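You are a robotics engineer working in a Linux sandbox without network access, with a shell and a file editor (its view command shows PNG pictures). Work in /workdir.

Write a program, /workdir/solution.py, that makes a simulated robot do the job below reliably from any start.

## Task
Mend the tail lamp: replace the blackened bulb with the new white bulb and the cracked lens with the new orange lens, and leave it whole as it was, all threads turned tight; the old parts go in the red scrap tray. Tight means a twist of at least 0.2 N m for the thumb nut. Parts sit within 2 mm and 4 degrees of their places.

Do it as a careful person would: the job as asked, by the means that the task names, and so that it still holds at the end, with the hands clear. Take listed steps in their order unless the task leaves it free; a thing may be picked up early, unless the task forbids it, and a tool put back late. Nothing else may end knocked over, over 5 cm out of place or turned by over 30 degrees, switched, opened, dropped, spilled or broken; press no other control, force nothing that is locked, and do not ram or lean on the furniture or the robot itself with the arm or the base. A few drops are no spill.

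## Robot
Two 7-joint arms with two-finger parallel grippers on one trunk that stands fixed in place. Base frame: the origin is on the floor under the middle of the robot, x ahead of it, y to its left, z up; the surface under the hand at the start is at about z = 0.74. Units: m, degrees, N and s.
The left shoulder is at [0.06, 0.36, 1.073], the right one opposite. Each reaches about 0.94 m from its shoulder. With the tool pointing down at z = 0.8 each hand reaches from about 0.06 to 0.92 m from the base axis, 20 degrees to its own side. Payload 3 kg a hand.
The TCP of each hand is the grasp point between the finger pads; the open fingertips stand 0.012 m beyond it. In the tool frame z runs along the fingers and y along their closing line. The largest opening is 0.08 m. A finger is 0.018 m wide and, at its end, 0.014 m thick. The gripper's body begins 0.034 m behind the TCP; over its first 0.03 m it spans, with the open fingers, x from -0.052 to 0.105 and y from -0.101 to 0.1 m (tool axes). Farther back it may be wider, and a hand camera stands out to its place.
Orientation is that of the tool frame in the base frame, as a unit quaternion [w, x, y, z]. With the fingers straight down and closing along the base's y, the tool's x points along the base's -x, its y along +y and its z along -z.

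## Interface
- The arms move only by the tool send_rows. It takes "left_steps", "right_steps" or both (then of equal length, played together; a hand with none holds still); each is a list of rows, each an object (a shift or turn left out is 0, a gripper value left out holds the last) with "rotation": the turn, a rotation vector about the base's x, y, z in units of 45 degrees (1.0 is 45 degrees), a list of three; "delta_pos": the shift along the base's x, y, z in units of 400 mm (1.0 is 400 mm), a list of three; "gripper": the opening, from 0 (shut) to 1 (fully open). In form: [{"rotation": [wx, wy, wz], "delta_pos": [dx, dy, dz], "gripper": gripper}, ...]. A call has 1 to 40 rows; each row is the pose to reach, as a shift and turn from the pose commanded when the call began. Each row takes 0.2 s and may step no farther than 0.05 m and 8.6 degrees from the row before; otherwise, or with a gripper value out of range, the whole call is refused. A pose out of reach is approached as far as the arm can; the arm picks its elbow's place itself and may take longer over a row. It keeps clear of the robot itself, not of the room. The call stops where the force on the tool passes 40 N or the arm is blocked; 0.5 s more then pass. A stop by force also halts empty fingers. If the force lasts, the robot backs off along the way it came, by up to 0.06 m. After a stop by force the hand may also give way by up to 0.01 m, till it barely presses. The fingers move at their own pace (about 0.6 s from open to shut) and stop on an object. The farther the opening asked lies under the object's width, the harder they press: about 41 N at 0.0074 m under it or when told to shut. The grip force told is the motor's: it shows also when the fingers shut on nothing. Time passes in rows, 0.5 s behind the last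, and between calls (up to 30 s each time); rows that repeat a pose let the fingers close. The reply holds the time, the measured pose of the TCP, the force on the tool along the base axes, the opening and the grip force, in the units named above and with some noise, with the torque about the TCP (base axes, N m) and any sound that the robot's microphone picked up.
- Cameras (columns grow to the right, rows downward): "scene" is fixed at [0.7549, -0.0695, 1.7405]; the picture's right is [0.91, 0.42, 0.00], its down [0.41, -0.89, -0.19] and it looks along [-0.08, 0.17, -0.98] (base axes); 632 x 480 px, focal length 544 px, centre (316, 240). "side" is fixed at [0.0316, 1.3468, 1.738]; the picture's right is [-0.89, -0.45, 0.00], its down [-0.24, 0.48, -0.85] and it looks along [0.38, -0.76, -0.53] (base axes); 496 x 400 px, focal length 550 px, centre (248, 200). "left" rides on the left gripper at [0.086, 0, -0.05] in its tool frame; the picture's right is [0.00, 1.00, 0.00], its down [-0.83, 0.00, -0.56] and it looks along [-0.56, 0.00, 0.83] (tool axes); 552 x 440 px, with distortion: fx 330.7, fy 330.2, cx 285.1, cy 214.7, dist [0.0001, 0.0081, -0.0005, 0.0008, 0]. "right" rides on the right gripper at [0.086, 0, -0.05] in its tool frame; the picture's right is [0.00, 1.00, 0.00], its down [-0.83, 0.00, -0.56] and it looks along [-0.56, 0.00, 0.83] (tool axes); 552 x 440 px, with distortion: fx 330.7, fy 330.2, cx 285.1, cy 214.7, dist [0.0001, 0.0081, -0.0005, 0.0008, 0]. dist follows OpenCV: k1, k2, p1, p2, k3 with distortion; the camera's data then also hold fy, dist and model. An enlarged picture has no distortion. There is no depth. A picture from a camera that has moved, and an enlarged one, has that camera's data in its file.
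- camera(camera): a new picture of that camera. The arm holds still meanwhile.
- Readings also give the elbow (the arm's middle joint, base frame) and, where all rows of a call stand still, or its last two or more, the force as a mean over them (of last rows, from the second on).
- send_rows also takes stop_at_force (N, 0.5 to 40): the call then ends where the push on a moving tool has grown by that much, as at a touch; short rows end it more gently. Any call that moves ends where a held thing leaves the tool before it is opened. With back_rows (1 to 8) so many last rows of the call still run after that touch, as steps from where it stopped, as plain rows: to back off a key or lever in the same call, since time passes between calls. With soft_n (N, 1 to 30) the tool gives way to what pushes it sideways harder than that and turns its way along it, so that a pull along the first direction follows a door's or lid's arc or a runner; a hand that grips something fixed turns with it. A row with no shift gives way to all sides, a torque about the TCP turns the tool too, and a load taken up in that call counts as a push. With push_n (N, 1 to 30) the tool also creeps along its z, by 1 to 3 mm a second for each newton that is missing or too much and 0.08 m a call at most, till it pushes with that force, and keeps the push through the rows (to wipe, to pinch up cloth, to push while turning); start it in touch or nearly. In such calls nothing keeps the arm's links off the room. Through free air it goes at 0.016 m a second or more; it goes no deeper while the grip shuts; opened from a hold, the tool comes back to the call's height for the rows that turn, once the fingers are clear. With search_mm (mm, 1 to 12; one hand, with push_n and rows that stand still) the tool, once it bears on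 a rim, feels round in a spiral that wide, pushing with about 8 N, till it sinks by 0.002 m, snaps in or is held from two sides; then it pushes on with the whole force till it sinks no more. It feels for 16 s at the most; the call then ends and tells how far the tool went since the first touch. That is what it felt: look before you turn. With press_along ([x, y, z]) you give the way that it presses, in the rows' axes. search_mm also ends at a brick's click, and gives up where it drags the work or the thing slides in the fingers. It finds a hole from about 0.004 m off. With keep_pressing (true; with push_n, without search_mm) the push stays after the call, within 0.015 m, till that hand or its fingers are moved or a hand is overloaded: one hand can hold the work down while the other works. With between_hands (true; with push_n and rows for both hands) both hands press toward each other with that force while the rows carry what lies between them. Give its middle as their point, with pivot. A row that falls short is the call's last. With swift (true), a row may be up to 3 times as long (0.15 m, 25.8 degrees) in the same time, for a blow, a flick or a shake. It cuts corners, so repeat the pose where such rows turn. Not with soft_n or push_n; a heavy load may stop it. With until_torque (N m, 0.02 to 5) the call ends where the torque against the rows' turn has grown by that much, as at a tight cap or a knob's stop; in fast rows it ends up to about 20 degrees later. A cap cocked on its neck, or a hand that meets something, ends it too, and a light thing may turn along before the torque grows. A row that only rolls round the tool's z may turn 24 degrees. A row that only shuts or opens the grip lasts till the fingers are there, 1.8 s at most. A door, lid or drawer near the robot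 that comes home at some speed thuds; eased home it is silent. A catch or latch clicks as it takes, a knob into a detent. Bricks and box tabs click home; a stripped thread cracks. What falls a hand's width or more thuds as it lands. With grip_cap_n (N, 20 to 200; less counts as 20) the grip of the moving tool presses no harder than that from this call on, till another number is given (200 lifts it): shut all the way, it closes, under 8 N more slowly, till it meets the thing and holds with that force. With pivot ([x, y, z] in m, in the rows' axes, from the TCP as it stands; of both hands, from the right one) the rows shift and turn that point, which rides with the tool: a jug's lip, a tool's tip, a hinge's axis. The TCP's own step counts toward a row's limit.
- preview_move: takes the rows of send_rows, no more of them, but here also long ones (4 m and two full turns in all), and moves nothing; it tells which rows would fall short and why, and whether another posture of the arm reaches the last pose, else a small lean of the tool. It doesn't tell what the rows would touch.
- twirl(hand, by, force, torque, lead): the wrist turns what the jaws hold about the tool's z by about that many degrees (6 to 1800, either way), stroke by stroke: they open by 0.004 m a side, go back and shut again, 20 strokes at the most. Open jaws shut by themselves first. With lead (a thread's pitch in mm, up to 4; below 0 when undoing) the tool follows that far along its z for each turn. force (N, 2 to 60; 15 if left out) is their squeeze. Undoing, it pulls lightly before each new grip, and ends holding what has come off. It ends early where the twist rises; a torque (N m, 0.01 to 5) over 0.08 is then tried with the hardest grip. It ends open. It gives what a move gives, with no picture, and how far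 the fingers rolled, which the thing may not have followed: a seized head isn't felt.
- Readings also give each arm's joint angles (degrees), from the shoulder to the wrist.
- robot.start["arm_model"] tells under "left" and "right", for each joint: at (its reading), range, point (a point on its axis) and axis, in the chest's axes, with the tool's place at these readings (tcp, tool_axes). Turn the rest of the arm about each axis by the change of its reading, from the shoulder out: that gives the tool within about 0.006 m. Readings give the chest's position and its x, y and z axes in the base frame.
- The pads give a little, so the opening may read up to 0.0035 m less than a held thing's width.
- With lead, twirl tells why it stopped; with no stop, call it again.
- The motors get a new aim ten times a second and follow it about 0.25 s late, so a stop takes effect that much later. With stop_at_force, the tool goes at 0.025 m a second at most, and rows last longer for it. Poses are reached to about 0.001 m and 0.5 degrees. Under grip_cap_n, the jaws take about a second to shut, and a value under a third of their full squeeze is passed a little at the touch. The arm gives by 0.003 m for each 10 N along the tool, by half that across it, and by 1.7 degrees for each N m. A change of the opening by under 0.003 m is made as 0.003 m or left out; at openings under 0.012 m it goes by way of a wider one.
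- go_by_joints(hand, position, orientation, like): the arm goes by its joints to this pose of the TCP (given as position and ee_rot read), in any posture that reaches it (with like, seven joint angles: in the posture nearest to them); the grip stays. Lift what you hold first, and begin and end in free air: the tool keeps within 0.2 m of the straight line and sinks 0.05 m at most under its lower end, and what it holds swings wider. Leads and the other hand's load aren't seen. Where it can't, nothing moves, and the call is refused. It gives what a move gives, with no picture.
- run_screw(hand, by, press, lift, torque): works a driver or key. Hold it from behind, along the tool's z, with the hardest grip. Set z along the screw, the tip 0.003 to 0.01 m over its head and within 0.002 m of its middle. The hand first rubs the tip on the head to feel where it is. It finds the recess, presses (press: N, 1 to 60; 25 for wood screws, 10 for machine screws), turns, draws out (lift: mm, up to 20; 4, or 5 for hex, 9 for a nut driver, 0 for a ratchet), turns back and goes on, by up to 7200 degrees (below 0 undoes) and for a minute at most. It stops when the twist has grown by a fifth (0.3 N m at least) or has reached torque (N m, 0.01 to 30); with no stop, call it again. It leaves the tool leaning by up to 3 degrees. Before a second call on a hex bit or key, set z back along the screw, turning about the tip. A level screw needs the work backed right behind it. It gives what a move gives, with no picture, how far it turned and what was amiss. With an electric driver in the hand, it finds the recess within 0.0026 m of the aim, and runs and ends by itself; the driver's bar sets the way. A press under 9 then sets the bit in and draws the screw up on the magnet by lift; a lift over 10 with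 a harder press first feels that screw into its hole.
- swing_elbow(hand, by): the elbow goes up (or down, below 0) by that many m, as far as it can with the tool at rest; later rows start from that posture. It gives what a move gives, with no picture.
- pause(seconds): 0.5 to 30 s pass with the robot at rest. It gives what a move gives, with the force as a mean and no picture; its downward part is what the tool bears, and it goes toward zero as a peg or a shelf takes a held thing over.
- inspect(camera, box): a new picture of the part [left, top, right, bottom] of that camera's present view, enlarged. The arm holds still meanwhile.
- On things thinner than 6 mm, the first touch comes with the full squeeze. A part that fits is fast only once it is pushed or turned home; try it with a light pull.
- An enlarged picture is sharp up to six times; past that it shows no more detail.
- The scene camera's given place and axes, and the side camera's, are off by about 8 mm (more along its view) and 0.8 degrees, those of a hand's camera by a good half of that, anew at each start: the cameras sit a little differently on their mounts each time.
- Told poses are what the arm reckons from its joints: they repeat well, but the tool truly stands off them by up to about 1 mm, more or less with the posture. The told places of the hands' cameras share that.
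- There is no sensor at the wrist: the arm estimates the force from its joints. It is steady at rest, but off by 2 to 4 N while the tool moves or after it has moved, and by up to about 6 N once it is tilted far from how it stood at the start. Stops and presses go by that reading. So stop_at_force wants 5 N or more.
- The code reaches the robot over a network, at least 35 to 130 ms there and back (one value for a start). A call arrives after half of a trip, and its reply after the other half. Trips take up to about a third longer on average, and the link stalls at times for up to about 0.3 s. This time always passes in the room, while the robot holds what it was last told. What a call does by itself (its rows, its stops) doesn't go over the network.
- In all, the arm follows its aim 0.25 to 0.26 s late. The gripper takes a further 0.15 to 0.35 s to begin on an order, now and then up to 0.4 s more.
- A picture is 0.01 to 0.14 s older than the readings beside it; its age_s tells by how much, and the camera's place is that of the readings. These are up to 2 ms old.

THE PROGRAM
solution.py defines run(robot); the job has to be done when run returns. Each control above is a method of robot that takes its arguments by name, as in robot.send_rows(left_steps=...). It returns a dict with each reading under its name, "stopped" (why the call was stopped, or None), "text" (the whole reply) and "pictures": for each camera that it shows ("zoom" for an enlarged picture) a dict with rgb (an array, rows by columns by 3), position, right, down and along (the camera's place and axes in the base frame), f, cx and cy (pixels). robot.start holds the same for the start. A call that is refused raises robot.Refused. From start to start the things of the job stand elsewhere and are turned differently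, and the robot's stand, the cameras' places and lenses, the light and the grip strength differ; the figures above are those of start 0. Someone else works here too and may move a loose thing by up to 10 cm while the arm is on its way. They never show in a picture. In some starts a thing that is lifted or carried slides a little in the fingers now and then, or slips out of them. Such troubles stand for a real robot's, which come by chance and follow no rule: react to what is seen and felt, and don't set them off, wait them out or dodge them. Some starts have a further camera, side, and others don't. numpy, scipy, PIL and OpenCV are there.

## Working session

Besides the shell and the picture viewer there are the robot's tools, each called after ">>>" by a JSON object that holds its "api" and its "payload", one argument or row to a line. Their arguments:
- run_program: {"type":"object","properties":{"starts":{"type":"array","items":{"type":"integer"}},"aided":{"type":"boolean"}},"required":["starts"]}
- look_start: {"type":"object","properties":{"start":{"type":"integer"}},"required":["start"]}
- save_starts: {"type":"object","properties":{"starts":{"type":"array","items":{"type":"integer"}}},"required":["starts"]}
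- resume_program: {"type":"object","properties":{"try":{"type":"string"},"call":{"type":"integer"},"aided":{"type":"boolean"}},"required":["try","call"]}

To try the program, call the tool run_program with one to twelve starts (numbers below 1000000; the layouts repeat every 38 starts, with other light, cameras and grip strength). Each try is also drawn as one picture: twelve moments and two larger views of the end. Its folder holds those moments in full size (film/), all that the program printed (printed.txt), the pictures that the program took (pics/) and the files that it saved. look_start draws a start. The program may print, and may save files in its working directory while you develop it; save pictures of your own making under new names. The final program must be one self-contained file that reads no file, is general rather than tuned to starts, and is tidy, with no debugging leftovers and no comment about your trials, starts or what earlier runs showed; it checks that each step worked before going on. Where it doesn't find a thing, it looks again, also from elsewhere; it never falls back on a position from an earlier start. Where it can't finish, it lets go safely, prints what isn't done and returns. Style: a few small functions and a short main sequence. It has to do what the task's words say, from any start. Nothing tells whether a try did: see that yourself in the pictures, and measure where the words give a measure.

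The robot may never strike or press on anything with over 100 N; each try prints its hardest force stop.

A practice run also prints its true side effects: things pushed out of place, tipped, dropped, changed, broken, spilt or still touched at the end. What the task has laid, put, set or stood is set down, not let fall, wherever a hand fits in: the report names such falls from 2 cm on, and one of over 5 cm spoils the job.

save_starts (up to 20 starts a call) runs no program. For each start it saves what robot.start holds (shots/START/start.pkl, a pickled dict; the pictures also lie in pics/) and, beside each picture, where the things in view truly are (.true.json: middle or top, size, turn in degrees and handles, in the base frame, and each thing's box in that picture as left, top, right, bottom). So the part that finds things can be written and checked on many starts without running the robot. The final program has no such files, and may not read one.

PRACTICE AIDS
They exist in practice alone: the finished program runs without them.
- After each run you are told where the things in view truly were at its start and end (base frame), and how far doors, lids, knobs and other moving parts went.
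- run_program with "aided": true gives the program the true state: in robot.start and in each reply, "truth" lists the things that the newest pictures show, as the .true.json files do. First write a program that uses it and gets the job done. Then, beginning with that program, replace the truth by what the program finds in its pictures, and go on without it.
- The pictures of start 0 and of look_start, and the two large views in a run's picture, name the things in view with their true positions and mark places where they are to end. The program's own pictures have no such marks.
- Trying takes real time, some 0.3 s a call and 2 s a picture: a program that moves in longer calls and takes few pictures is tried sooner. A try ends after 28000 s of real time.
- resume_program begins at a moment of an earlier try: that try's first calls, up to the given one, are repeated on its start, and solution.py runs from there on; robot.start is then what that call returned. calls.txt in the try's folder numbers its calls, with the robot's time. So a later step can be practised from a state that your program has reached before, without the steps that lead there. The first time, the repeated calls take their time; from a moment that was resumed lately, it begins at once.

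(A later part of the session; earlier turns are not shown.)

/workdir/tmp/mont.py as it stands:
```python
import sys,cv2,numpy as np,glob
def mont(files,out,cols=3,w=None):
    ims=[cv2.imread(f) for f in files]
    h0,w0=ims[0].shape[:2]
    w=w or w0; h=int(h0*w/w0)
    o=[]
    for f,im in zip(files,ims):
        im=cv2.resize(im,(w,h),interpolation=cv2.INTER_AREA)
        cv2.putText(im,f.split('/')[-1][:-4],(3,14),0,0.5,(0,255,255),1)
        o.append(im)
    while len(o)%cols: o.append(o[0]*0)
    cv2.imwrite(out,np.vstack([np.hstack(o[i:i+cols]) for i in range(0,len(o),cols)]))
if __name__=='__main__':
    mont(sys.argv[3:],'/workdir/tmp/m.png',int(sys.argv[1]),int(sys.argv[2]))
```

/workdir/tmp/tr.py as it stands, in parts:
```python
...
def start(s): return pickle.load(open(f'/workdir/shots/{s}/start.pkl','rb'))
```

View /workdir/tmp/m.png

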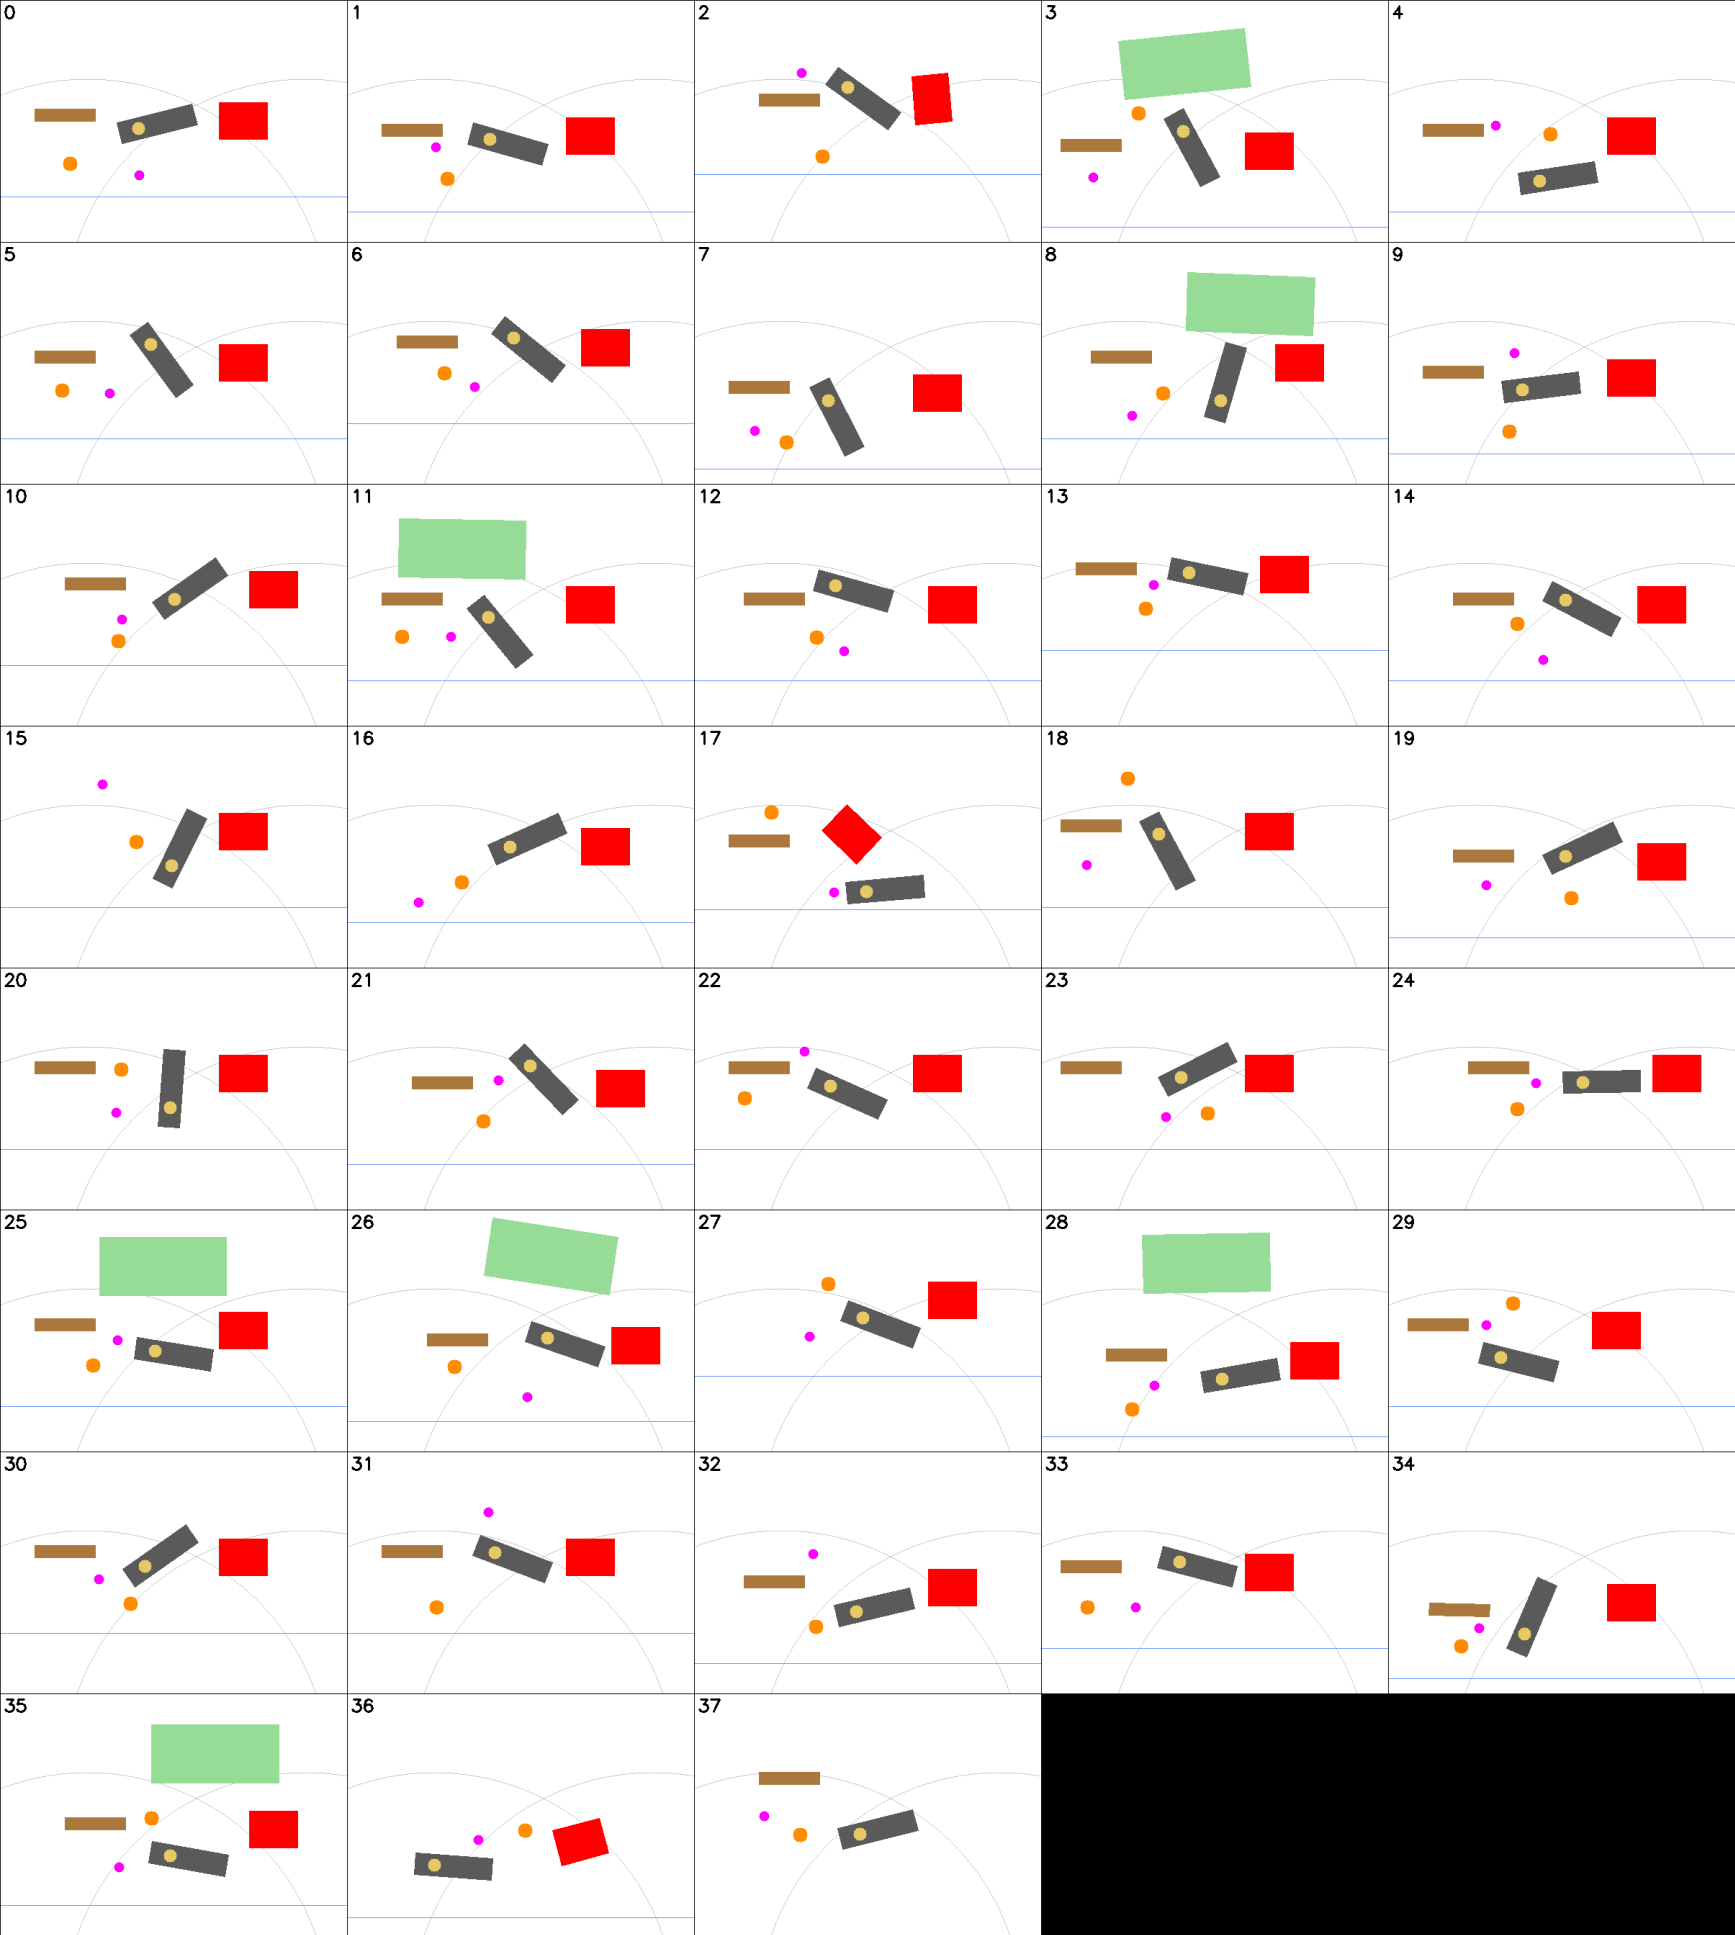

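```bash
cd /workdir; cat > dev/lib2.py <<'E'
import numpy as np, cv2
from scipy.spatial.transform import Rotation as Rot
np.set_printoptions(precision=4,suppress=True,linewidth=200)
Z=np.array([0,0,1.])
def unit(a): return np.array([np.cos(np.radians(a)),np.sin(np.radians(a)),0.])
def wrap(a): return (a+180)%360-180
def attitude(yaw,tilt=(0,0,0)):
    return Rot.from_rotvec(tilt,degrees=True)*Rot.from_euler('yz',[180,yaw],degrees=True)
def lean(toward,by): return -by*unit(toward+90)
class Hand:
    def __init__(s,robot,name,state):
        s.robot,s.name,s.st=robot,name,state; s.side=1 if name=='left' else -1
    def get(s,k): return s.st['r'][s.name+'_'+k]
    @property
    def pos(s): return np.array(s.get('position'))
    @property
    def rot(s):
        q=s.get('ee_rot'); return Rot.from_quat([*q[1:],q[0]])
    @property
    def tilt(s):
        z=s.rot.apply(Z); a=np.cross(-Z,z); n=np.linalg.norm(a)
        return a/max(n,1e-9)*np.degrees(np.arctan2(n,-z[2]))
    def unwind(s,yaw,p):
        mid=np.degrees(np.arctan2(p[1]-0.36*s.side,p[0]-0.06))-45*s.side
        return mid+wrap(yaw-mid)
    @property
    def yaw(s):
        x=(Rot.from_rotvec(-s.tilt,degrees=True)*s.rot).apply([-1,0,0])
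        return s.unwind(np.degrees(np.arctan2(x[1],x[0])),s.pos)
    def take(s,r,tag=''):
        if s.name+'_position' in r: s.st['r']=r
        extra=[l[:130] for l in r['text'].split('\n') if not l.startswith(('left_','right_','chest','time','left joints','right joints','stops so far'))]
        if tag or extra: print(tag,s.name[0],s.st['r']['time'],s.pos,round(s.yaw,1),np.round(s.tilt[:2],1),'F',s.get('force'),'w',s.get('gripper_width'),s.get('grip_force'),extra or '')
        return r
    def rows(s,rows,tag='',**kw):
        out=[]
        for d,w,g in rows:
            o={'delta_pos':[float(v)/0.4 for v in d],'rotation':[float(v)/45 for v in w]}
            if g is not None: o['gripper']=float(np.clip(g/0.08,0,1))
            out.append(o)
        return s.take(s.robot.send_rows(**{s.name+'_steps':out},**kw),tag)
    def go(s,p,yaw=None,tilt=(0,0,0),g=None,step=0.04,tag='',**kw):
        p=np.array(p,float); y0,t0,p0=s.yaw,s.tilt,s.pos
        yaw=y0 if yaw is None else s.unwind(yaw,p); tilt=np.array(tilt,float)
        n=int(max(np.linalg.norm(p-p0)/step,np.hypot(yaw-y0,np.linalg.norm(tilt-t0))/8))+1
        way=[(p0+(p-p0)*k/n,attitude(y0+(yaw-y0)*k/n,t0+(tilt-t0)*k/n)) for k in range(1,n+1)]
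        pc,rc=p0,s.rot
        for i in range(0,n,20):
            r=s.rows([(q-pc,(R*rc.inv()).as_rotvec(degrees=True),g) for q,R in way[i:i+20]],tag,**kw)
            if r['stopped']: break
            pc,rc=way[i:i+20][-1]
        return r
    def shift(s,d,g=None,step=0.04,hold=0,tag='',**kw):
        d=np.array(d,float); n=min(int(np.linalg.norm(d)/step)+1,40-hold)
        return s.rows([(d*k/n,(0,0,0),g) for k in list(range(1,n+1))+[n]*hold],tag,**kw)
    def grip(s,g,n=1,tag='',**kw): return s.rows([((0,0,0),(0,0,0),g)]*n,tag,**kw)
    def look(s):
        r=s.robot.camera(camera=s.name)
        if r.get('truth'): s.st['truth']=r['truth']
        return r['pictures'][s.name]
def setup(robot):
    st={'r':robot.start,'truth':robot.start.get('truth')}
    if 'left_position' not in robot.start: st['r']=robot.pause(seconds=0.5)
    return Hand(robot,'left',st),Hand(robot,'right',st),st
def things(st,name): return [t for t in st['truth'] if t['name']==name]
def near(st,name,p): return np.array(min((t['centre'] for t in things(st,name) if 'centre' in t),key=lambda c:np.linalg.norm(np.array(c)[:2]-np.array(p)[:2])))
def show(st,*names):
    print('    ',' | '.join('%s %s y%d t%d'%(t['name'],t['centre'],t['yaw'],t['tilt']) for t in st['truth'] if 'centre' in t and any(n in t['name'] for n in names)))
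def at(p,z): return np.array([p[0],p[1],z])
E
cat > dev/e12.py <<'E'
def run(robot):
    L,R,st=setup(robot)
    P=np.array([0.5,0.36,0])
    L.go(at(P,0.84),0,lean(0,0),tag='turned'); L.go(at(P,0.82),0,lean(0,-55),tag='leaned'); print(L.get('joint angles'),L.get('elbow')); L.look(); show(st,'white bulb'); robot.camera(camera='side')
    L.go(at(P,0.79),0,lean(0,-55)); L.shift((0,0,-0.025),step=0.002,stop_at_force=5,tag='touch'); L.look(); show(st,'white bulb'); robot.camera(camera='side')
    L.grip(0.045); L.shift(-0.03*L.rot.apply(Z)+0.03*Z); L.go(at(P,0.85),0); L.look(); show(st,'white bulb')
    b=near(st,'white bulb',P)
    L.go(at(b,0.80),-99,g=0.04); L.go(at(b,0.785),-99,tag='a'); L.go(at(b,0.776),-99,tag='b'); L.grip(0,grip_cap_n=25,tag='grip'); L.shift((0,0,0.06)); L.look(); show(st,'white bulb')
    S=np.array([0.571,0.027,0])-0.0625*unit(-99)
    L.go(at(S,0.84),-99,tag='over'); L.go(at(S,0.815),-99,tag='a');L.go(at(S,0.807),-99,tag='b'); L.look(); show(st,'white bulb')
    L.shift((0,0,-0.03),step=0.002,stop_at_force=6,tag='in'); L.look(); show(st,'white bulb')
    for k in range(5):
        r=L.shift((0,0,-0.0015),hold=2,tag='push'); print(L.get('mean force'))
        if r.get('heard') or L.get('force')[2]>25: break
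    L.look(); show(st,'white bulb')
    L.shift((0,0,0.003),hold=2,tag='ease')
    L.grip(0.036); L.shift((0,0,0.06)); L.look(); show(st,'white bulb')
E
cat dev/lib2.py dev/e12.py > solution.py; grep -n "" runs/014_start35/calls.txt | sed -n '345,356p' | cut -c1-150
```

```text
(no output)
```

```bash
cd /workdir; wc -l runs/014_start35/calls.txt; cut -c1-120 runs/014_start35/calls.txt | head -50
```

```text
313 runs/014_start35/calls.txt
1 3.2 s send_rows
2 4.8 s send_rows
3 7.2 s send_rows
4 8.2 s send_rows
5 9.2 s send_rows
6 10.7 s send_rows
7 12.3 s send_rows
8 13.9 s send_rows
9 15.4 s send_rows
10 17.0 s send_rows
11 18.6 s send_rows
12 20.1 s send_rows
13 21.7 s send_rows
14 22.7 s send_rows
15 24.1 s send_rows
16 25.2 s send_rows
17 27.0 s send_rows
18 28.0 s send_rows
19 29.3 s send_rows
20 30.5 s send_rows
21 32.3 s send_rows
22 33.5 s send_rows
23 34.8 s send_rows
24 35.8 s send_rows
25 37.7 s send_rows
26 38.7 s send_rows
27 40.0 s send_rows
28 40.1 s camera
29 41.3 s send_rows
30 43.1 s send_rows
31 44.2 s send_rows
32 45.6 s send_rows
33 46.8 s send_rows
34 48.5 s send_rows
35 49.7 s send_rows
36 51.1 s send_rows
37 52.2 s send_rows
38 54.0 s send_rows
39 55.2 s send_rows
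40 56.6 s send_rows
41 57.8 s send_rows
42 59.6 s send_rows
43 60.8 s send_rows
44 62.1 s send_rows
45 62.2 s camera
46 63.2 s send_rows
47 64.9 s send_rows
48 66.1 s send_rows
49 67.6 s send_rows
50 68.7 s send_rows
```

```bash
cd /workdir; sed -n '294,302p' runs/014_start35/calls.txt
```

```text
294 445.6 s send_rows
295 447.0 s send_rows
296 447.0 s camera
297 449.6 s send_rows
298 451.4 s send_rows
299 452.4 s send_rows
300 452.4 s camera
301 455.5 s send_rows
302 455.5 s camera
```

>>> {"api": "resume_program", "payload": {
  "try": "014_start35",
  "call": 299,
  "aided": true
}}

```text
start 35: the program ran to its end; ended at 496 s after 35 calls; force stops 0; side effects: none; picture: runs/015_start35/film.png
truly, at the start (base frame, m): tail lamp body middle [0.572, 0.026, 0.766], turned -100.0 degrees; orange lens middle [0.706, 0.149, 0.76], turned 154.0 degrees; red lens middle [0.572, 0.026, 0.782], turned -100.0 degrees; white lens middle [0.562, -0.035, 0.782], turned -100.0 degrees; chrome bezel middle [0.572, 0.026, 0.773], turned -100.0 degrees; white bulb middle [0.546, 0.256, 0.751], turned 110.0 degrees; thumb nut middle [0.591, 0.131, 0.786], turned -100.0 degrees; thumb nut middle [0.554, -0.078, 0.786], turned -100.0 degrees; cracked lens middle [0.583, 0.087, 0.782], turned -100.0 degrees; red scrap tray inside top [0.67, -0.255, 0.744], turned -90.0 degrees; red scrap tray middle [0.67, -0.255, 0.755], turned -90.0 degrees; drilled block middle [0.69, 0.335, 0.749], turned -90.0 degrees; tail lamp leaflet middle [0.92, -0.062, 0.873], turned -90.0 degrees
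truly, at the end (base frame, m): tail lamp body middle [0.571, 0.027, 0.766], turned -99.0 degrees; orange lens middle [0.706, 0.149, 0.76], turned 154.0 degrees; red lens middle [0.729, 0.023, 0.76], turned -100.0 degrees; white lens middle [0.561, -0.035, 0.782], turned -99.0 degrees; chrome bezel middle [0.471, 0.034, 0.745], turned -100.0 degrees; white bulb middle [0.581, 0.088, 0.768], turned -14.0 degrees; white bulb middle [0.571, 0.027, 0.768], turned -99.0 degrees; thumb nut middle [0.5, 0.181, 0.747], turned 6.0 degrees; thumb nut middle [0.469, -0.101, 0.747], turned -23.0 degrees; blackened bulb middle [0.67, -0.231, 0.766], turned 175.0 degrees; cracked lens middle [0.66, 0.079, 0.76], turned -100.0 degrees; red scrap tray inside top [0.67, -0.255, 0.744], turned -90.0 degrees; red scrap tray middle [0.67, -0.255, 0.755], turned -90.0 degrees; drilled block middle [0.69, 0.335, 0.749], turned -90.0 degrees; tail lamp leaflet middle [0.92, -0.062, 0.873], turned -90.0 degrees
.3595 0.8402] -0.3 [ 0.2 -0. ] F [-2.2, -0.9, 0.6] w 0.0237 23.5 
leaned l 460.6 [0.4999 0.3605 0.8198] 0.1 [-0.2 54.9] F [-2.0, 0.7, -1.0] w 0.0237 24.0 
[-2.6, 38.7, 2.8, 104.4, -1.2, 91.8, 1.2] [0.322, 0.368, 1.2677]
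     white bulb [0.496, 0.36, 0.808] y-14 t1
touch l 464.4 [0.5003 0.36   0.774 ] 0.1 [-0.2 54.8] F [-0.6, 1.7, 0.6] w 0.0237 23.8 ["stopped in row 11 (left hand): the force on the tool changed by as much as was asked; the commanded pose now lies on the row's lin"]
     white bulb [0.496, 0.36, 0.762] y-14 t1 | white bulb [0.571, 0.027, 0.768] y-99 t0
     white bulb [0.497, 0.36, 0.762] y-14 t0 | white bulb [0.571, 0.027, 0.768] y-99 t0
a l 472.8 [0.4971 0.3606 0.785 ] -98.6 [-0.1  0.2] F [-2.5, 0.5, 1.3] w 0.0399 0.1 
b l 473.6 [0.4966 0.3604 0.7759] -99.2 [ 0.1 -0.2] F [-2.2, 0.8, 0.9] w 0.0399 0.0 
grip l 475.3 [0.4966 0.3605 0.7757] -99.2 [ 0.1 -0.2] F [-2.1, 1.0, 0.8] w 0.0239 23.7 
     white bulb [0.496, 0.36, 0.822] y-15 t0 | white bulb [0.571, 0.027, 0.768] y-99 t0
over l 479.3 [0.5803 0.0893 0.8409] -99.1 [ 0.2 -0.3] F [-0.9, 0.1, 1.8] w 0.0239 23.6 
a l 480.2 [0.581  0.0889 0.815 ] -99.2 [-0.2  0.1] F [-2.5, -0.5, 1.7] w 0.0239 23.5 
b l 481.0 [0.5812 0.0889 0.8072] -98.6 [-0.1  0.2] F [-1.1, -0.1, 2.2] w 0.0239 23.1 
     white bulb [0.58, 0.089, 0.793] y-14 t1 | white bulb [0.571, 0.027, 0.768] y-99 t0
in l 484.6 [0.5816 0.0884 0.7831] -98.6 [-0.1  0.2] F [-1.4, -1.1, 3.4] w 0.0239 23.4 ["stopped in row 15 (left hand): the force on the tool changed by as much as was asked; the commanded pose now lies on the row's lin"]
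     white bulb [0.581, 0.088, 0.769] y-14 t0 | white bulb [0.571, 0.027, 0.768] y-99 t0
push l 486.0 [0.5817 0.0883 0.7831] -98.6 [-0.1  0.2] F [-1.4, -1.2, 5.1] w 0.0239 23.3 
[-1.49, -1.13, 5.13]
push l 487.1 [0.5816 0.0886 0.783 ] -98.6 [-0.2  0. ] F [-1.6, -1.5, 9.0] w 0.0239 23.6 
[-1.59, -1.5, 9.02]
push l 488.3 [0.5821 0.0883 0.7828] -98.6 [-0.2  0. ] F [-2.1, -0.8, 11.1] w 0.0239 23.1 
[-2.29, -0.7, 11.21]
push l 489.5 [0.5821 0.0882 0.7827] -98.8 [-0.2 -0.1] F [-3.3, -0.7, 15.4] w 0.0239 23.5 
[-3.34, -0.68, 15.38]
push l 490.6 [0.5818 0.0878 0.782 ] -98.6 [-0.2  0. ] F [-4.8, -0.4, 16.1] w 0.0239 23.7 ['heard: snap']
[-4.73, -0.37, 16.11]
     white bulb [0.581, 0.088, 0.768] y-14 t0 | white bulb [0.571, 0.027, 0.768] y-99 t0
ease l 491.9 [0.5818 0.0878 0.782 ] -98.8 [-0.2  0. ] F [-1.2, -2.1, 8.9] w 0.0239 23.5 
     white bulb [0.581, 0.088, 0.768] y-14 t0 | white bulb [0.571, 0.027, 0.768] y-99 t0
```

```bash
cd /workdir; cat > dev/e13.py <<'E'
C=np.array([0.571,0.027,0]); U=unit(-99.3)
def lens(L,st,name,p,dest,yaw):
    L.go(at(L.pos,0.86)); L.go(at(p,0.86),yaw,g=0.064); L.look(); p=near(st,name,p); L.go(at(p,0.80),yaw); L.go(at(p,0.765),yaw,stop_at_force=8); L.grip(0,grip_cap_n=25,tag='lens'); L.go(at(p,0.84),yaw)
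    L.go(at(dest,0.84),-99.3); L.go(at(dest,0.825),-99.3); L.look(); show(st,name); L.go(at(dest,0.80),-99.3,step=0.01,stop_at_force=8); L.go(at(dest,0.782),-99.3,step=0.002,stop_at_force=6,tag='seat'); L.grip(0.062); L.shift((0,0,0.06)); L.look(); show(st,name)
def run(robot):
    L,R,st=setup(robot)
    lens(L,st,'red lens',[0.729,0.023],C,-99)
    S=C-0.0625*U
    L.go(at(S,0.84),-99.3,g=0.036); L.go(at(S,0.783),-99.3,step=0.02); L.grip(0,grip_cap_n=30,tag='bulb')
    t=lean(80.7,18); H=C+0.004*U
    R.go(at(H+0.06*U,0.87),80.7,t,g=0,tag='R near'); R.go(at(H,0.825),80.7,t,step=0.02,tag='R over'); R.shift((0,0,-0.02),step=0.002,stop_at_force=5,tag='touch')
    R.shift(-0.007*Z-0.001*U,hold=3,tag='press'); print(R.get('mean force')); robot.camera(camera='side'); R.look()
    for k in range(6):
        r=L.shift((0,0,0.002),hold=1,tag='pull'); print(R.get('force'))
        if r.get('heard'): break
    L.look(); show(st,'white bulb','lamp body')
    R.shift(0.06*Z+0.03*U); R.go([0.6,-0.3,0.95],0)
    L.shift((0,0,-0.02),step=0.002,stop_at_force=5,tag='rest')
    for k in range(6):
        r=L.shift((0,0,-0.002),hold=1,tag='push')
        if r.get('heard'): break
    L.shift((0,0,0.004)); L.grip(0.036); L.shift((0,0,0.06)); L.look(); show(st,'white bulb','lamp body')
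    lens(L,st,'orange lens',[0.706,0.149],S,-99)
    p=np.array([0.471,0.034,0]); L.go(at(p,0.85),-100,g=0.076); L.look(); show(st,'bezel'); p=near(st,'chrome bezel',p); L.go(at(p,0.78),-100); L.go(at(p,0.7538),-100,step=0.01,stop_at_force=8,tag='at bezel'); L.grip(0,grip_cap_n=200,tag='bezel'); L.go(at(p,0.83),-100); L.look()
    L.go(at(C,0.83),-99.3); L.go(at(C,0.82),-99.3); L.look(); show(st,'bezel','lamp body'); L.go(at(C,0.775),-99.3,step=0.002,stop_at_force=6,tag='bezel seat'); L.look(); show(st,'bezel','lamp body'); L.grip(0.075); L.shift((0,0,0.07)); L.look(); show(st,'bezel','lamp body')
    for p,s,off in (([0.5,0.181],-1,0),([0.469,-0.101],1,0.0015)):
        yaw=-99.3
        L.go(at(p,0.85),yaw,g=0.04); L.look(); p=near(st,'thumb nut',p); L.go(at(p,0.78),yaw); L.go(at(p,0.7545),yaw,step=0.01,stop_at_force=8); L.grip(0,grip_cap_n=25,tag='nut'); L.go(at(p,0.84),yaw)
        D=C+s*0.106*U+off*U
        L.go(at(D,0.84),yaw); L.go(at(D,0.82),yaw); L.go(at(D,0.812),yaw,tag='over'); L.look(); show(st,'nut')
        L.shift((0,0,-0.02),step=0.002,stop_at_force=5,tag='on stud'); L.look(); show(st,'nut')
        if L.pos[2]>0.802:
            r=L.grip(None,n=3,push_n=8,search_mm=3,tag='search'); print(r['text'][-400:]); L.look(); show(st,'nut')
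        L.grip(0.034); L.shift((0,0,0.05)); L.look(); show(st,'nut','lamp body')
E
cat dev/lib2.py dev/e13.py > solution.py; wc -l runs/015_start35/calls.txt
```

```text
334 runs/015_start35/calls.txt
```

>>> {"api": "resume_program", "payload": {
  "try": "015_start35",
  "call": 334,
  "aided": true
}}

```text
start 35: the program ran to its end; ended at 608 s after 104 calls; force stops 0; side effects: none; picture: runs/016_start35/film.png
truly, at the start (base frame, m): tail lamp body middle [0.572, 0.026, 0.766], turned -100.0 degrees; orange lens middle [0.706, 0.149, 0.76], turned 154.0 degrees; red lens middle [0.572, 0.026, 0.782], turned -100.0 degrees; white lens middle [0.562, -0.035, 0.782], turned -100.0 degrees; chrome bezel middle [0.572, 0.026, 0.773], turned -100.0 degrees; white bulb middle [0.546, 0.256, 0.751], turned 110.0 degrees; thumb nut middle [0.591, 0.131, 0.786], turned -100.0 degrees; thumb nut middle [0.554, -0.078, 0.786], turned -100.0 degrees; cracked lens middle [0.583, 0.087, 0.782], turned -100.0 degrees; red scrap tray inside top [0.67, -0.255, 0.744], turned -90.0 degrees; red scrap tray middle [0.67, -0.255, 0.755], turned -90.0 degrees; drilled block middle [0.69, 0.335, 0.749], turned -90.0 degrees; tail lamp leaflet middle [0.92, -0.062, 0.873], turned -90.0 degrees
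truly, at the end (base frame, m): tail lamp body middle [0.571, 0.029, 0.766], turned -99.0 degrees; orange lens middle [0.581, 0.091, 0.782], turned 157.0 degrees; red lens middle [0.572, 0.029, 0.782], turned -101.0 degrees; white lens middle [0.561, -0.032, 0.782], turned -100.0 degrees; chrome bezel middle [0.471, 0.034, 0.745], turned -100.0 degrees; white bulb middle [0.582, 0.09, 0.768], turned -15.0 degrees; thumb nut middle [0.589, 0.134, 0.792], turned 14.0 degrees; thumb nut middle [0.554, -0.075, 0.792], turned -32.0 degrees; blackened bulb middle [0.67, -0.231, 0.766], turned 175.0 degrees; cracked lens middle [0.66, 0.079, 0.76], turned -100.0 degrees; red scrap tray inside top [0.67, -0.255, 0.744], turned -90.0 degrees; red scrap tray middle [0.67, -0.255, 0.755], turned -90.0 degrees; tail lamp leaflet middle [0.92, -0.062, 0.873], turned -90.0 degrees; drilled block middle [0.69, 0.335, 0.749], turned -90.0 degrees
ne"]
     thumb nut [0.589, 0.132, 0.799] y14 t1 | thumb nut [0.469, -0.101, 0.747] y-23 t0
search l 587.1 [0.5895 0.1339 0.7989] -99.2 [-0.1  0.1] F [-1.3, -1.4, 1.9] w 0.0233 25.1 ['the left tool went since the first touch: [-0.0003, 0.003, -0.0077]', 'stopped in row 3 (left hand): it sank and bears again, or is held from two sides; the commanded pose is now the measured one']
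731]
left joints allow a turn about the tool's z of: [170.0, -230.0]
the left tool went since the first touch: [-0.0003, 0.003, -0.0077]
chest position: [0.0, 0.0001, 1.0728]
chest axes: [[1.0, 0.0, 0.0], [0.0, 1.0, 0.0], [0.0, 0.0, 1.0]]
stops so far: 1, the hardest at 47 N
stopped in row 3 (left hand): it sank and bears again, or is held from two sides; the commanded pose is now the measured one
     thumb nut [0.589, 0.134, 0.792] y14 t0 | thumb nut [0.469, -0.101, 0.747] y-23 t0
     tail lamp body [0.572, 0.03, 0.766] y-99 t0 | thumb nut [0.589, 0.134, 0.792] y14 t0 | thumb nut [0.469, -0.101, 0.747] y-23 t0
nut l 595.9 [ 0.4696 -0.1014  0.7543] -99.2 [0.  0.2] F [-2.1, -0.5, 1.5] w 0.0241 24.9 
over l 599.8 [ 0.5535 -0.0791  0.8122] -99.4 [-0.2  0. ] F [-2.6, 0.5, -0.5] w 0.0241 24.2 
     thumb nut [0.589, 0.134, 0.792] y14 t0 | thumb nut [0.553, -0.079, 0.805] y-23 t0
on stud l 601.4 [ 0.5537 -0.0788  0.8061] -99.3 [-0.1  0.1] F [-2.3, 0.3, -0.4] w 0.0241 24.8 ["stopped in row 5 (left hand): the force on the tool changed by as much as was asked; the commanded pose now lies on the row's line"]
     thumb nut [0.589, 0.134, 0.792] y14 t0 | thumb nut [0.553, -0.078, 0.799] y-24 t0
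search l 606.0 [ 0.5545 -0.0763  0.7981] -99.4 [-0.2  0. ] F [0.2, 0.7, 0.3] w 0.0233 25.0 ['the left tool went since the first touch: [0.0012, 0.0032, -0.0075]', 'stopped in row 3 (left hand): it sank and bears again, or is held from two sides; the commanded pose is now the measured one']
731]
left joints allow a turn about the tool's z of: [180.0, -200.0]
the left tool went since the first touch: [0.0012, 0.0032, -0.0075]
chest position: [0.0, 0.0001, 1.0728]
chest axes: [[1.0, 0.0, 0.0], [0.0, 1.0, 0.0], [0.0, 0.0, 1.0]]
stops so far: 1, the hardest at 47 N
stopped in row 3 (left hand): it sank and bears again, or is held from two sides; the commanded pose is now the measured one
     thumb nut [0.589, 0.134, 0.792] y14 t0 | thumb nut [0.554, -0.075, 0.792] y-32 t0
     tail lamp body [0.571, 0.029, 0.766] y-99 t0 | thumb nut [0.589, 0.134, 0.792] y14 t0 | thumb nut [0.554, -0.075, 0.792] y-32 t0
```

```bash
cd /workdir; cut -c1-260 runs/016_start35/printed.txt | head -75
```

```text
lens l 502.8 [0.7285 0.0224 0.7644] -99.1 [ 0.3 -0. ] F [-1.4, -0.2, 2.1] w 0.0441 25.2 
     red lens [0.57, 0.028, 0.82] y-100 t0
seat l 509.4 [0.5714 0.027  0.7925] -99.1 [-0.1 -0.1] F [-2.4, -1.5, 1.9] w 0.0441 26.1 ["stopped in row 6 (left hand): the force on the tool changed by as much as was asked; the commanded pose now lies on the row's line"]
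     red lens [0.571, 0.027, 0.782] y-101 t0
bulb l 515.6 [0.5816 0.0885 0.7834] -99.2 [0.  0.2] F [-0.2, -0.1, 1.0] w 0.0241 27.5 
R near r 518.4 [ 0.5611 -0.0366  0.8704] 80.6 [17.6 -3. ] F [0.3, 1.2, 0.0] w 0.0 3.9 
R over r 519.7 [0.5713 0.0206 0.8246] 80.3 [18.6 -3. ] F [-1.1, -9.4, 0.5] w 0.0 4.4 
touch r 520.9 [0.5714 0.0216 0.8229] 80.4 [19.1 -3. ] F [0.6, -0.3, 1.1] w 0.0 4.4 ['stopped in row 3 (right hand): the force on the tool changed by as much as was asked (hand on the other arm); the commanded pose n']
press r 522.2 [0.5715 0.0213 0.8168] 80.3 [18.9 -3.2] F [-0.3, 0.6, 0.2] w 0.0 3.8 
[-0.28, 0.64, 0.19]
pull l 523.3 [0.5819 0.0908 0.7835] -99.1 [-1.7  0.5] F [-1.5, -0.8, -4.2] w 0.0239 27.3 
[-0.2, 0.7, 0.2]
pull l 524.3 [0.5817 0.0906 0.7855] -99.1 [-1.5  0.5] F [-0.9, -1.0, -5.3] w 0.0239 27.6 
[0.3, 1.2, 1.7]
pull l 525.2 [0.5821 0.0907 0.7866] -99.2 [-1.5  0.5] F [-1.0, -2.0, -6.6] w 0.0239 27.7 
[0.5, 1.4, 3.3]
pull l 526.2 [0.583  0.0913 0.7906] -99.0 [-1.4  0.4] F [1.1, 1.0, -2.0] w 0.0241 27.8 ['heard: pop']
[-0.2, -0.7, 2.8]
     tail lamp body [0.572, 0.03, 0.766] y-99 t0 | white bulb [0.582, 0.091, 0.775] y-14 t1
rest l 531.8 [0.5827 0.091  0.7846] -99.2 [-1.6  0.5] F [-2.1, -0.3, 3.1] w 0.0239 27.5 ["stopped in row 6 (left hand): the force on the tool changed by as much as was asked; the commanded pose now lies on the row's line"]
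push l 532.8 [0.583  0.091  0.7844] -99.2 [-1.7  0.4] F [-2.7, 0.2, 6.5] w 0.0239 27.7 
push l 533.8 [0.5831 0.0909 0.7842] -99.1 [-1.5  0.4] F [-3.4, 2.4, 10.9] w 0.0239 27.8 
push l 534.7 [0.5831 0.0909 0.7841] -99.1 [-1.7  0.2] F [-3.4, 1.9, 14.7] w 0.0241 27.2 
push l 535.7 [0.5831 0.0912 0.7831] -99.1 [-1.7  0.2] F [-6.7, 4.7, 18.7] w 0.0241 27.6 ['heard: snap']
     tail lamp body [0.572, 0.029, 0.766] y-99 t0 | white bulb [0.582, 0.091, 0.768] y-14 t0
lens l 546.6 [0.7058 0.149  0.7651] -98.8 [ 0.  -0.6] F [-2.2, -0.6, 1.1] w 0.0439 25.0 
     orange lens [0.581, 0.089, 0.819] y154 t1
seat l 553.3 [0.5813 0.0892 0.793 ] -99.2 [-0.2 -0.1] F [-1.9, -0.9, 0.9] w 0.0439 25.4 ["stopped in row 6 (left hand): the force on the tool changed by as much as was asked; the commanded pose now lies on the row's line"]
     orange lens [0.582, 0.09, 0.782] y157 t0
     chrome bezel [0.471, 0.034, 0.745] y-100 t0
at bezel l 559.3 [0.4719 0.0347 0.7671] -100.1 [-0.  -0.2] F [-1.7, -0.4, 1.8] w 0.0758 0.0 ["stopped in row 3 (left hand): the force on the tool changed by as much as was asked; the commanded pose now lies on the row's line"]
bezel l 561.3 [0.4714 0.0338 0.7671] -100.0 [-0.1 -0.2] F [-0.9, -0.3, 2.0] w 0.0 31.0 
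     tail lamp body [0.572, 0.029, 0.766] y-99 t0 | chrome bezel [0.471, 0.034, 0.745] y-100 t0
bezel seat l 566.1 [0.5711 0.0267 0.8147] -99.7 [0.  0.2] F [-2.1, 0.3, -0.4] w 0.0 31.2 ["stopped in row 6 (left hand): the force on the tool changed by as much as was asked; the commanded pose now lies on the row's line"]
     tail lamp body [0.572, 0.029, 0.766] y-99 t0 | chrome bezel [0.471, 0.034, 0.745] y-100 t0
     tail lamp body [0.572, 0.029, 0.766] y-99 t0 | chrome bezel [0.471, 0.034, 0.745] y-100 t0
nut l 574.7 [0.5003 0.1812 0.7543] -99.3 [-0.1  0.2] F [-0.5, -1.0, 0.8] w 0.0241 24.4 
over l 580.8 [0.5898 0.1307 0.8121] -99.3 [ 0.2 -0.3] F [-2.4, 2.0, 1.7] w 0.0233 25.4 
     thumb nut [0.589, 0.131, 0.805] y14 t1 | thumb nut [0.469, -0.101, 0.747] y-23 t0
on stud l 582.6 [0.5895 0.1309 0.8067] -99.3 [ 0.2 -0.3] F [-2.0, 0.4, 0.9] w 0.0233 25.5 ["stopped in row 6 (left hand): the force on the tool changed by as much as was asked; the commanded pose now lies on the row's line"]
     thumb nut [0.589, 0.132, 0.799] y14 t1 | thumb nut [0.469, -0.101, 0.747] y-23 t0
search l 587.1 [0.5895 0.1339 0.7989] -99.2 [-0.1  0.1] F [-1.3, -1.4, 1.9] w 0.0233 25.1 ['the left tool went since the first touch: [-0.0003, 0.003, -0.0077]', 'stopped in row 3 (left hand): it sank and bears again, or is held from two sides; the commanded p
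731]
left joints allow a turn about the tool's z of: [170.0, -230.0]
the left tool went since the first touch: [-0.0003, 0.003, -0.0077]
chest position: [0.0, 0.0001, 1.0728]
chest axes: [[1.0, 0.0, 0.0], [0.0, 1.0, 0.0], [0.0, 0.0, 1.0]]
stops so far: 1, the hardest at 47 N
stopped in row 3 (left hand): it sank and bears again, or is held from two sides; the commanded pose is now the measured one
     thumb nut [0.589, 0.134, 0.792] y14 t0 | thumb nut [0.469, -0.101, 0.747] y-23 t0
     tail lamp body [0.572, 0.03, 0.766] y-99 t0 | thumb nut [0.589, 0.134, 0.792] y14 t0 | thumb nut [0.469, -0.101, 0.747] y-23 t0
nut l 595.9 [ 0.4696 -0.1014  0.7543] -99.2 [0.  0.2] F [-2.1, -0.5, 1.5] w 0.0241 24.9 
over l 599.8 [ 0.5535 -0.0791  0.8122] -99.4 [-0.2  0. ] F [-2.6, 0.5, -0.5] w 0.0241 24.2 
     thumb nut [0.589, 0.134, 0.792] y14 t0 | thumb nut [0.553, -0.079, 0.805] y-23 t0
on stud l 601.4 [ 0.5537 -0.0788  0.8061] -99.3 [-0.1  0.1] F [-2.3, 0.3, -0.4] w 0.0241 24.8 ["stopped in row 5 (left hand): the force on the tool changed by as much as was asked; the commanded pose now lies on the row's line"]
     thumb nut [0.589, 0.134, 0.792] y14 t0 | thumb nut [0.553, -0.078, 0.799] y-24 t0
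search l 606.0 [ 0.5545 -0.0763  0.7981] -99.4 [-0.2  0. ] F [0.2, 0.7, 0.3] w 0.0233 25.0 ['the left tool went since the first touch: [0.0012, 0.0032, -0.0075]', 'stopped in row 3 (left hand): it sank and bears again, or is held from two sides; the commanded 
731]
left joints allow a turn about the tool's z of: [180.0, -200.0]
the left tool went since the first touch: [0.0012, 0.0032, -0.0075]
chest position: [0.0, 0.0001, 1.0728]
chest axes: [[1.0, 0.0, 0.0], [0.0, 1.0, 0.0], [0.0, 0.0, 1.0]]
stops so far: 1, the hardest at 47 N
stopped in row 3 (left hand): it sank and bears again, or is held from two sides; the commanded pose is now the measured one
     thumb nut [0.589, 0.134, 0.792] y14 t0 | thumb nut [0.554, -0.075, 0.792] y-32 t0
     tail lamp body [0.571, 0.029, 0.766] y-99 t0 | thumb nut [0.589, 0.134, 0.792] y14 t0 | thumb nut [0.554, -0.075, 0.792] y-32 t0
```

```bash
cd /workdir; ls runs/016_start35/pics/*.png | xargs -n1 basename | tr '\n' ' '; python3 - <<'E'
import glob,sys
sys.path.insert(0,'tmp')
from mont import mont
f=sorted(glob.glob('runs/016_start35/pics/*.png'))
f=[f[i] for i in (1,3,7,8,9,10,14,15,18)]
mont(f,'tmp/m.png',3,552)
E
```

```text
390_left.png 393_left.png 401_left.png 406_left.png 414_side.png 415_right.png 420_left.png 432_left.png 435_left.png 442_left.png 447_left.png 449_left.png 455_left.png 458_left.png 460_left.png 463_left.png 465_left.png 473_left.png 475_left.png 477_left.png 481_left.png 483_left.png 491_left.png 493_left.png 495_left.png 498_left.png 
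```

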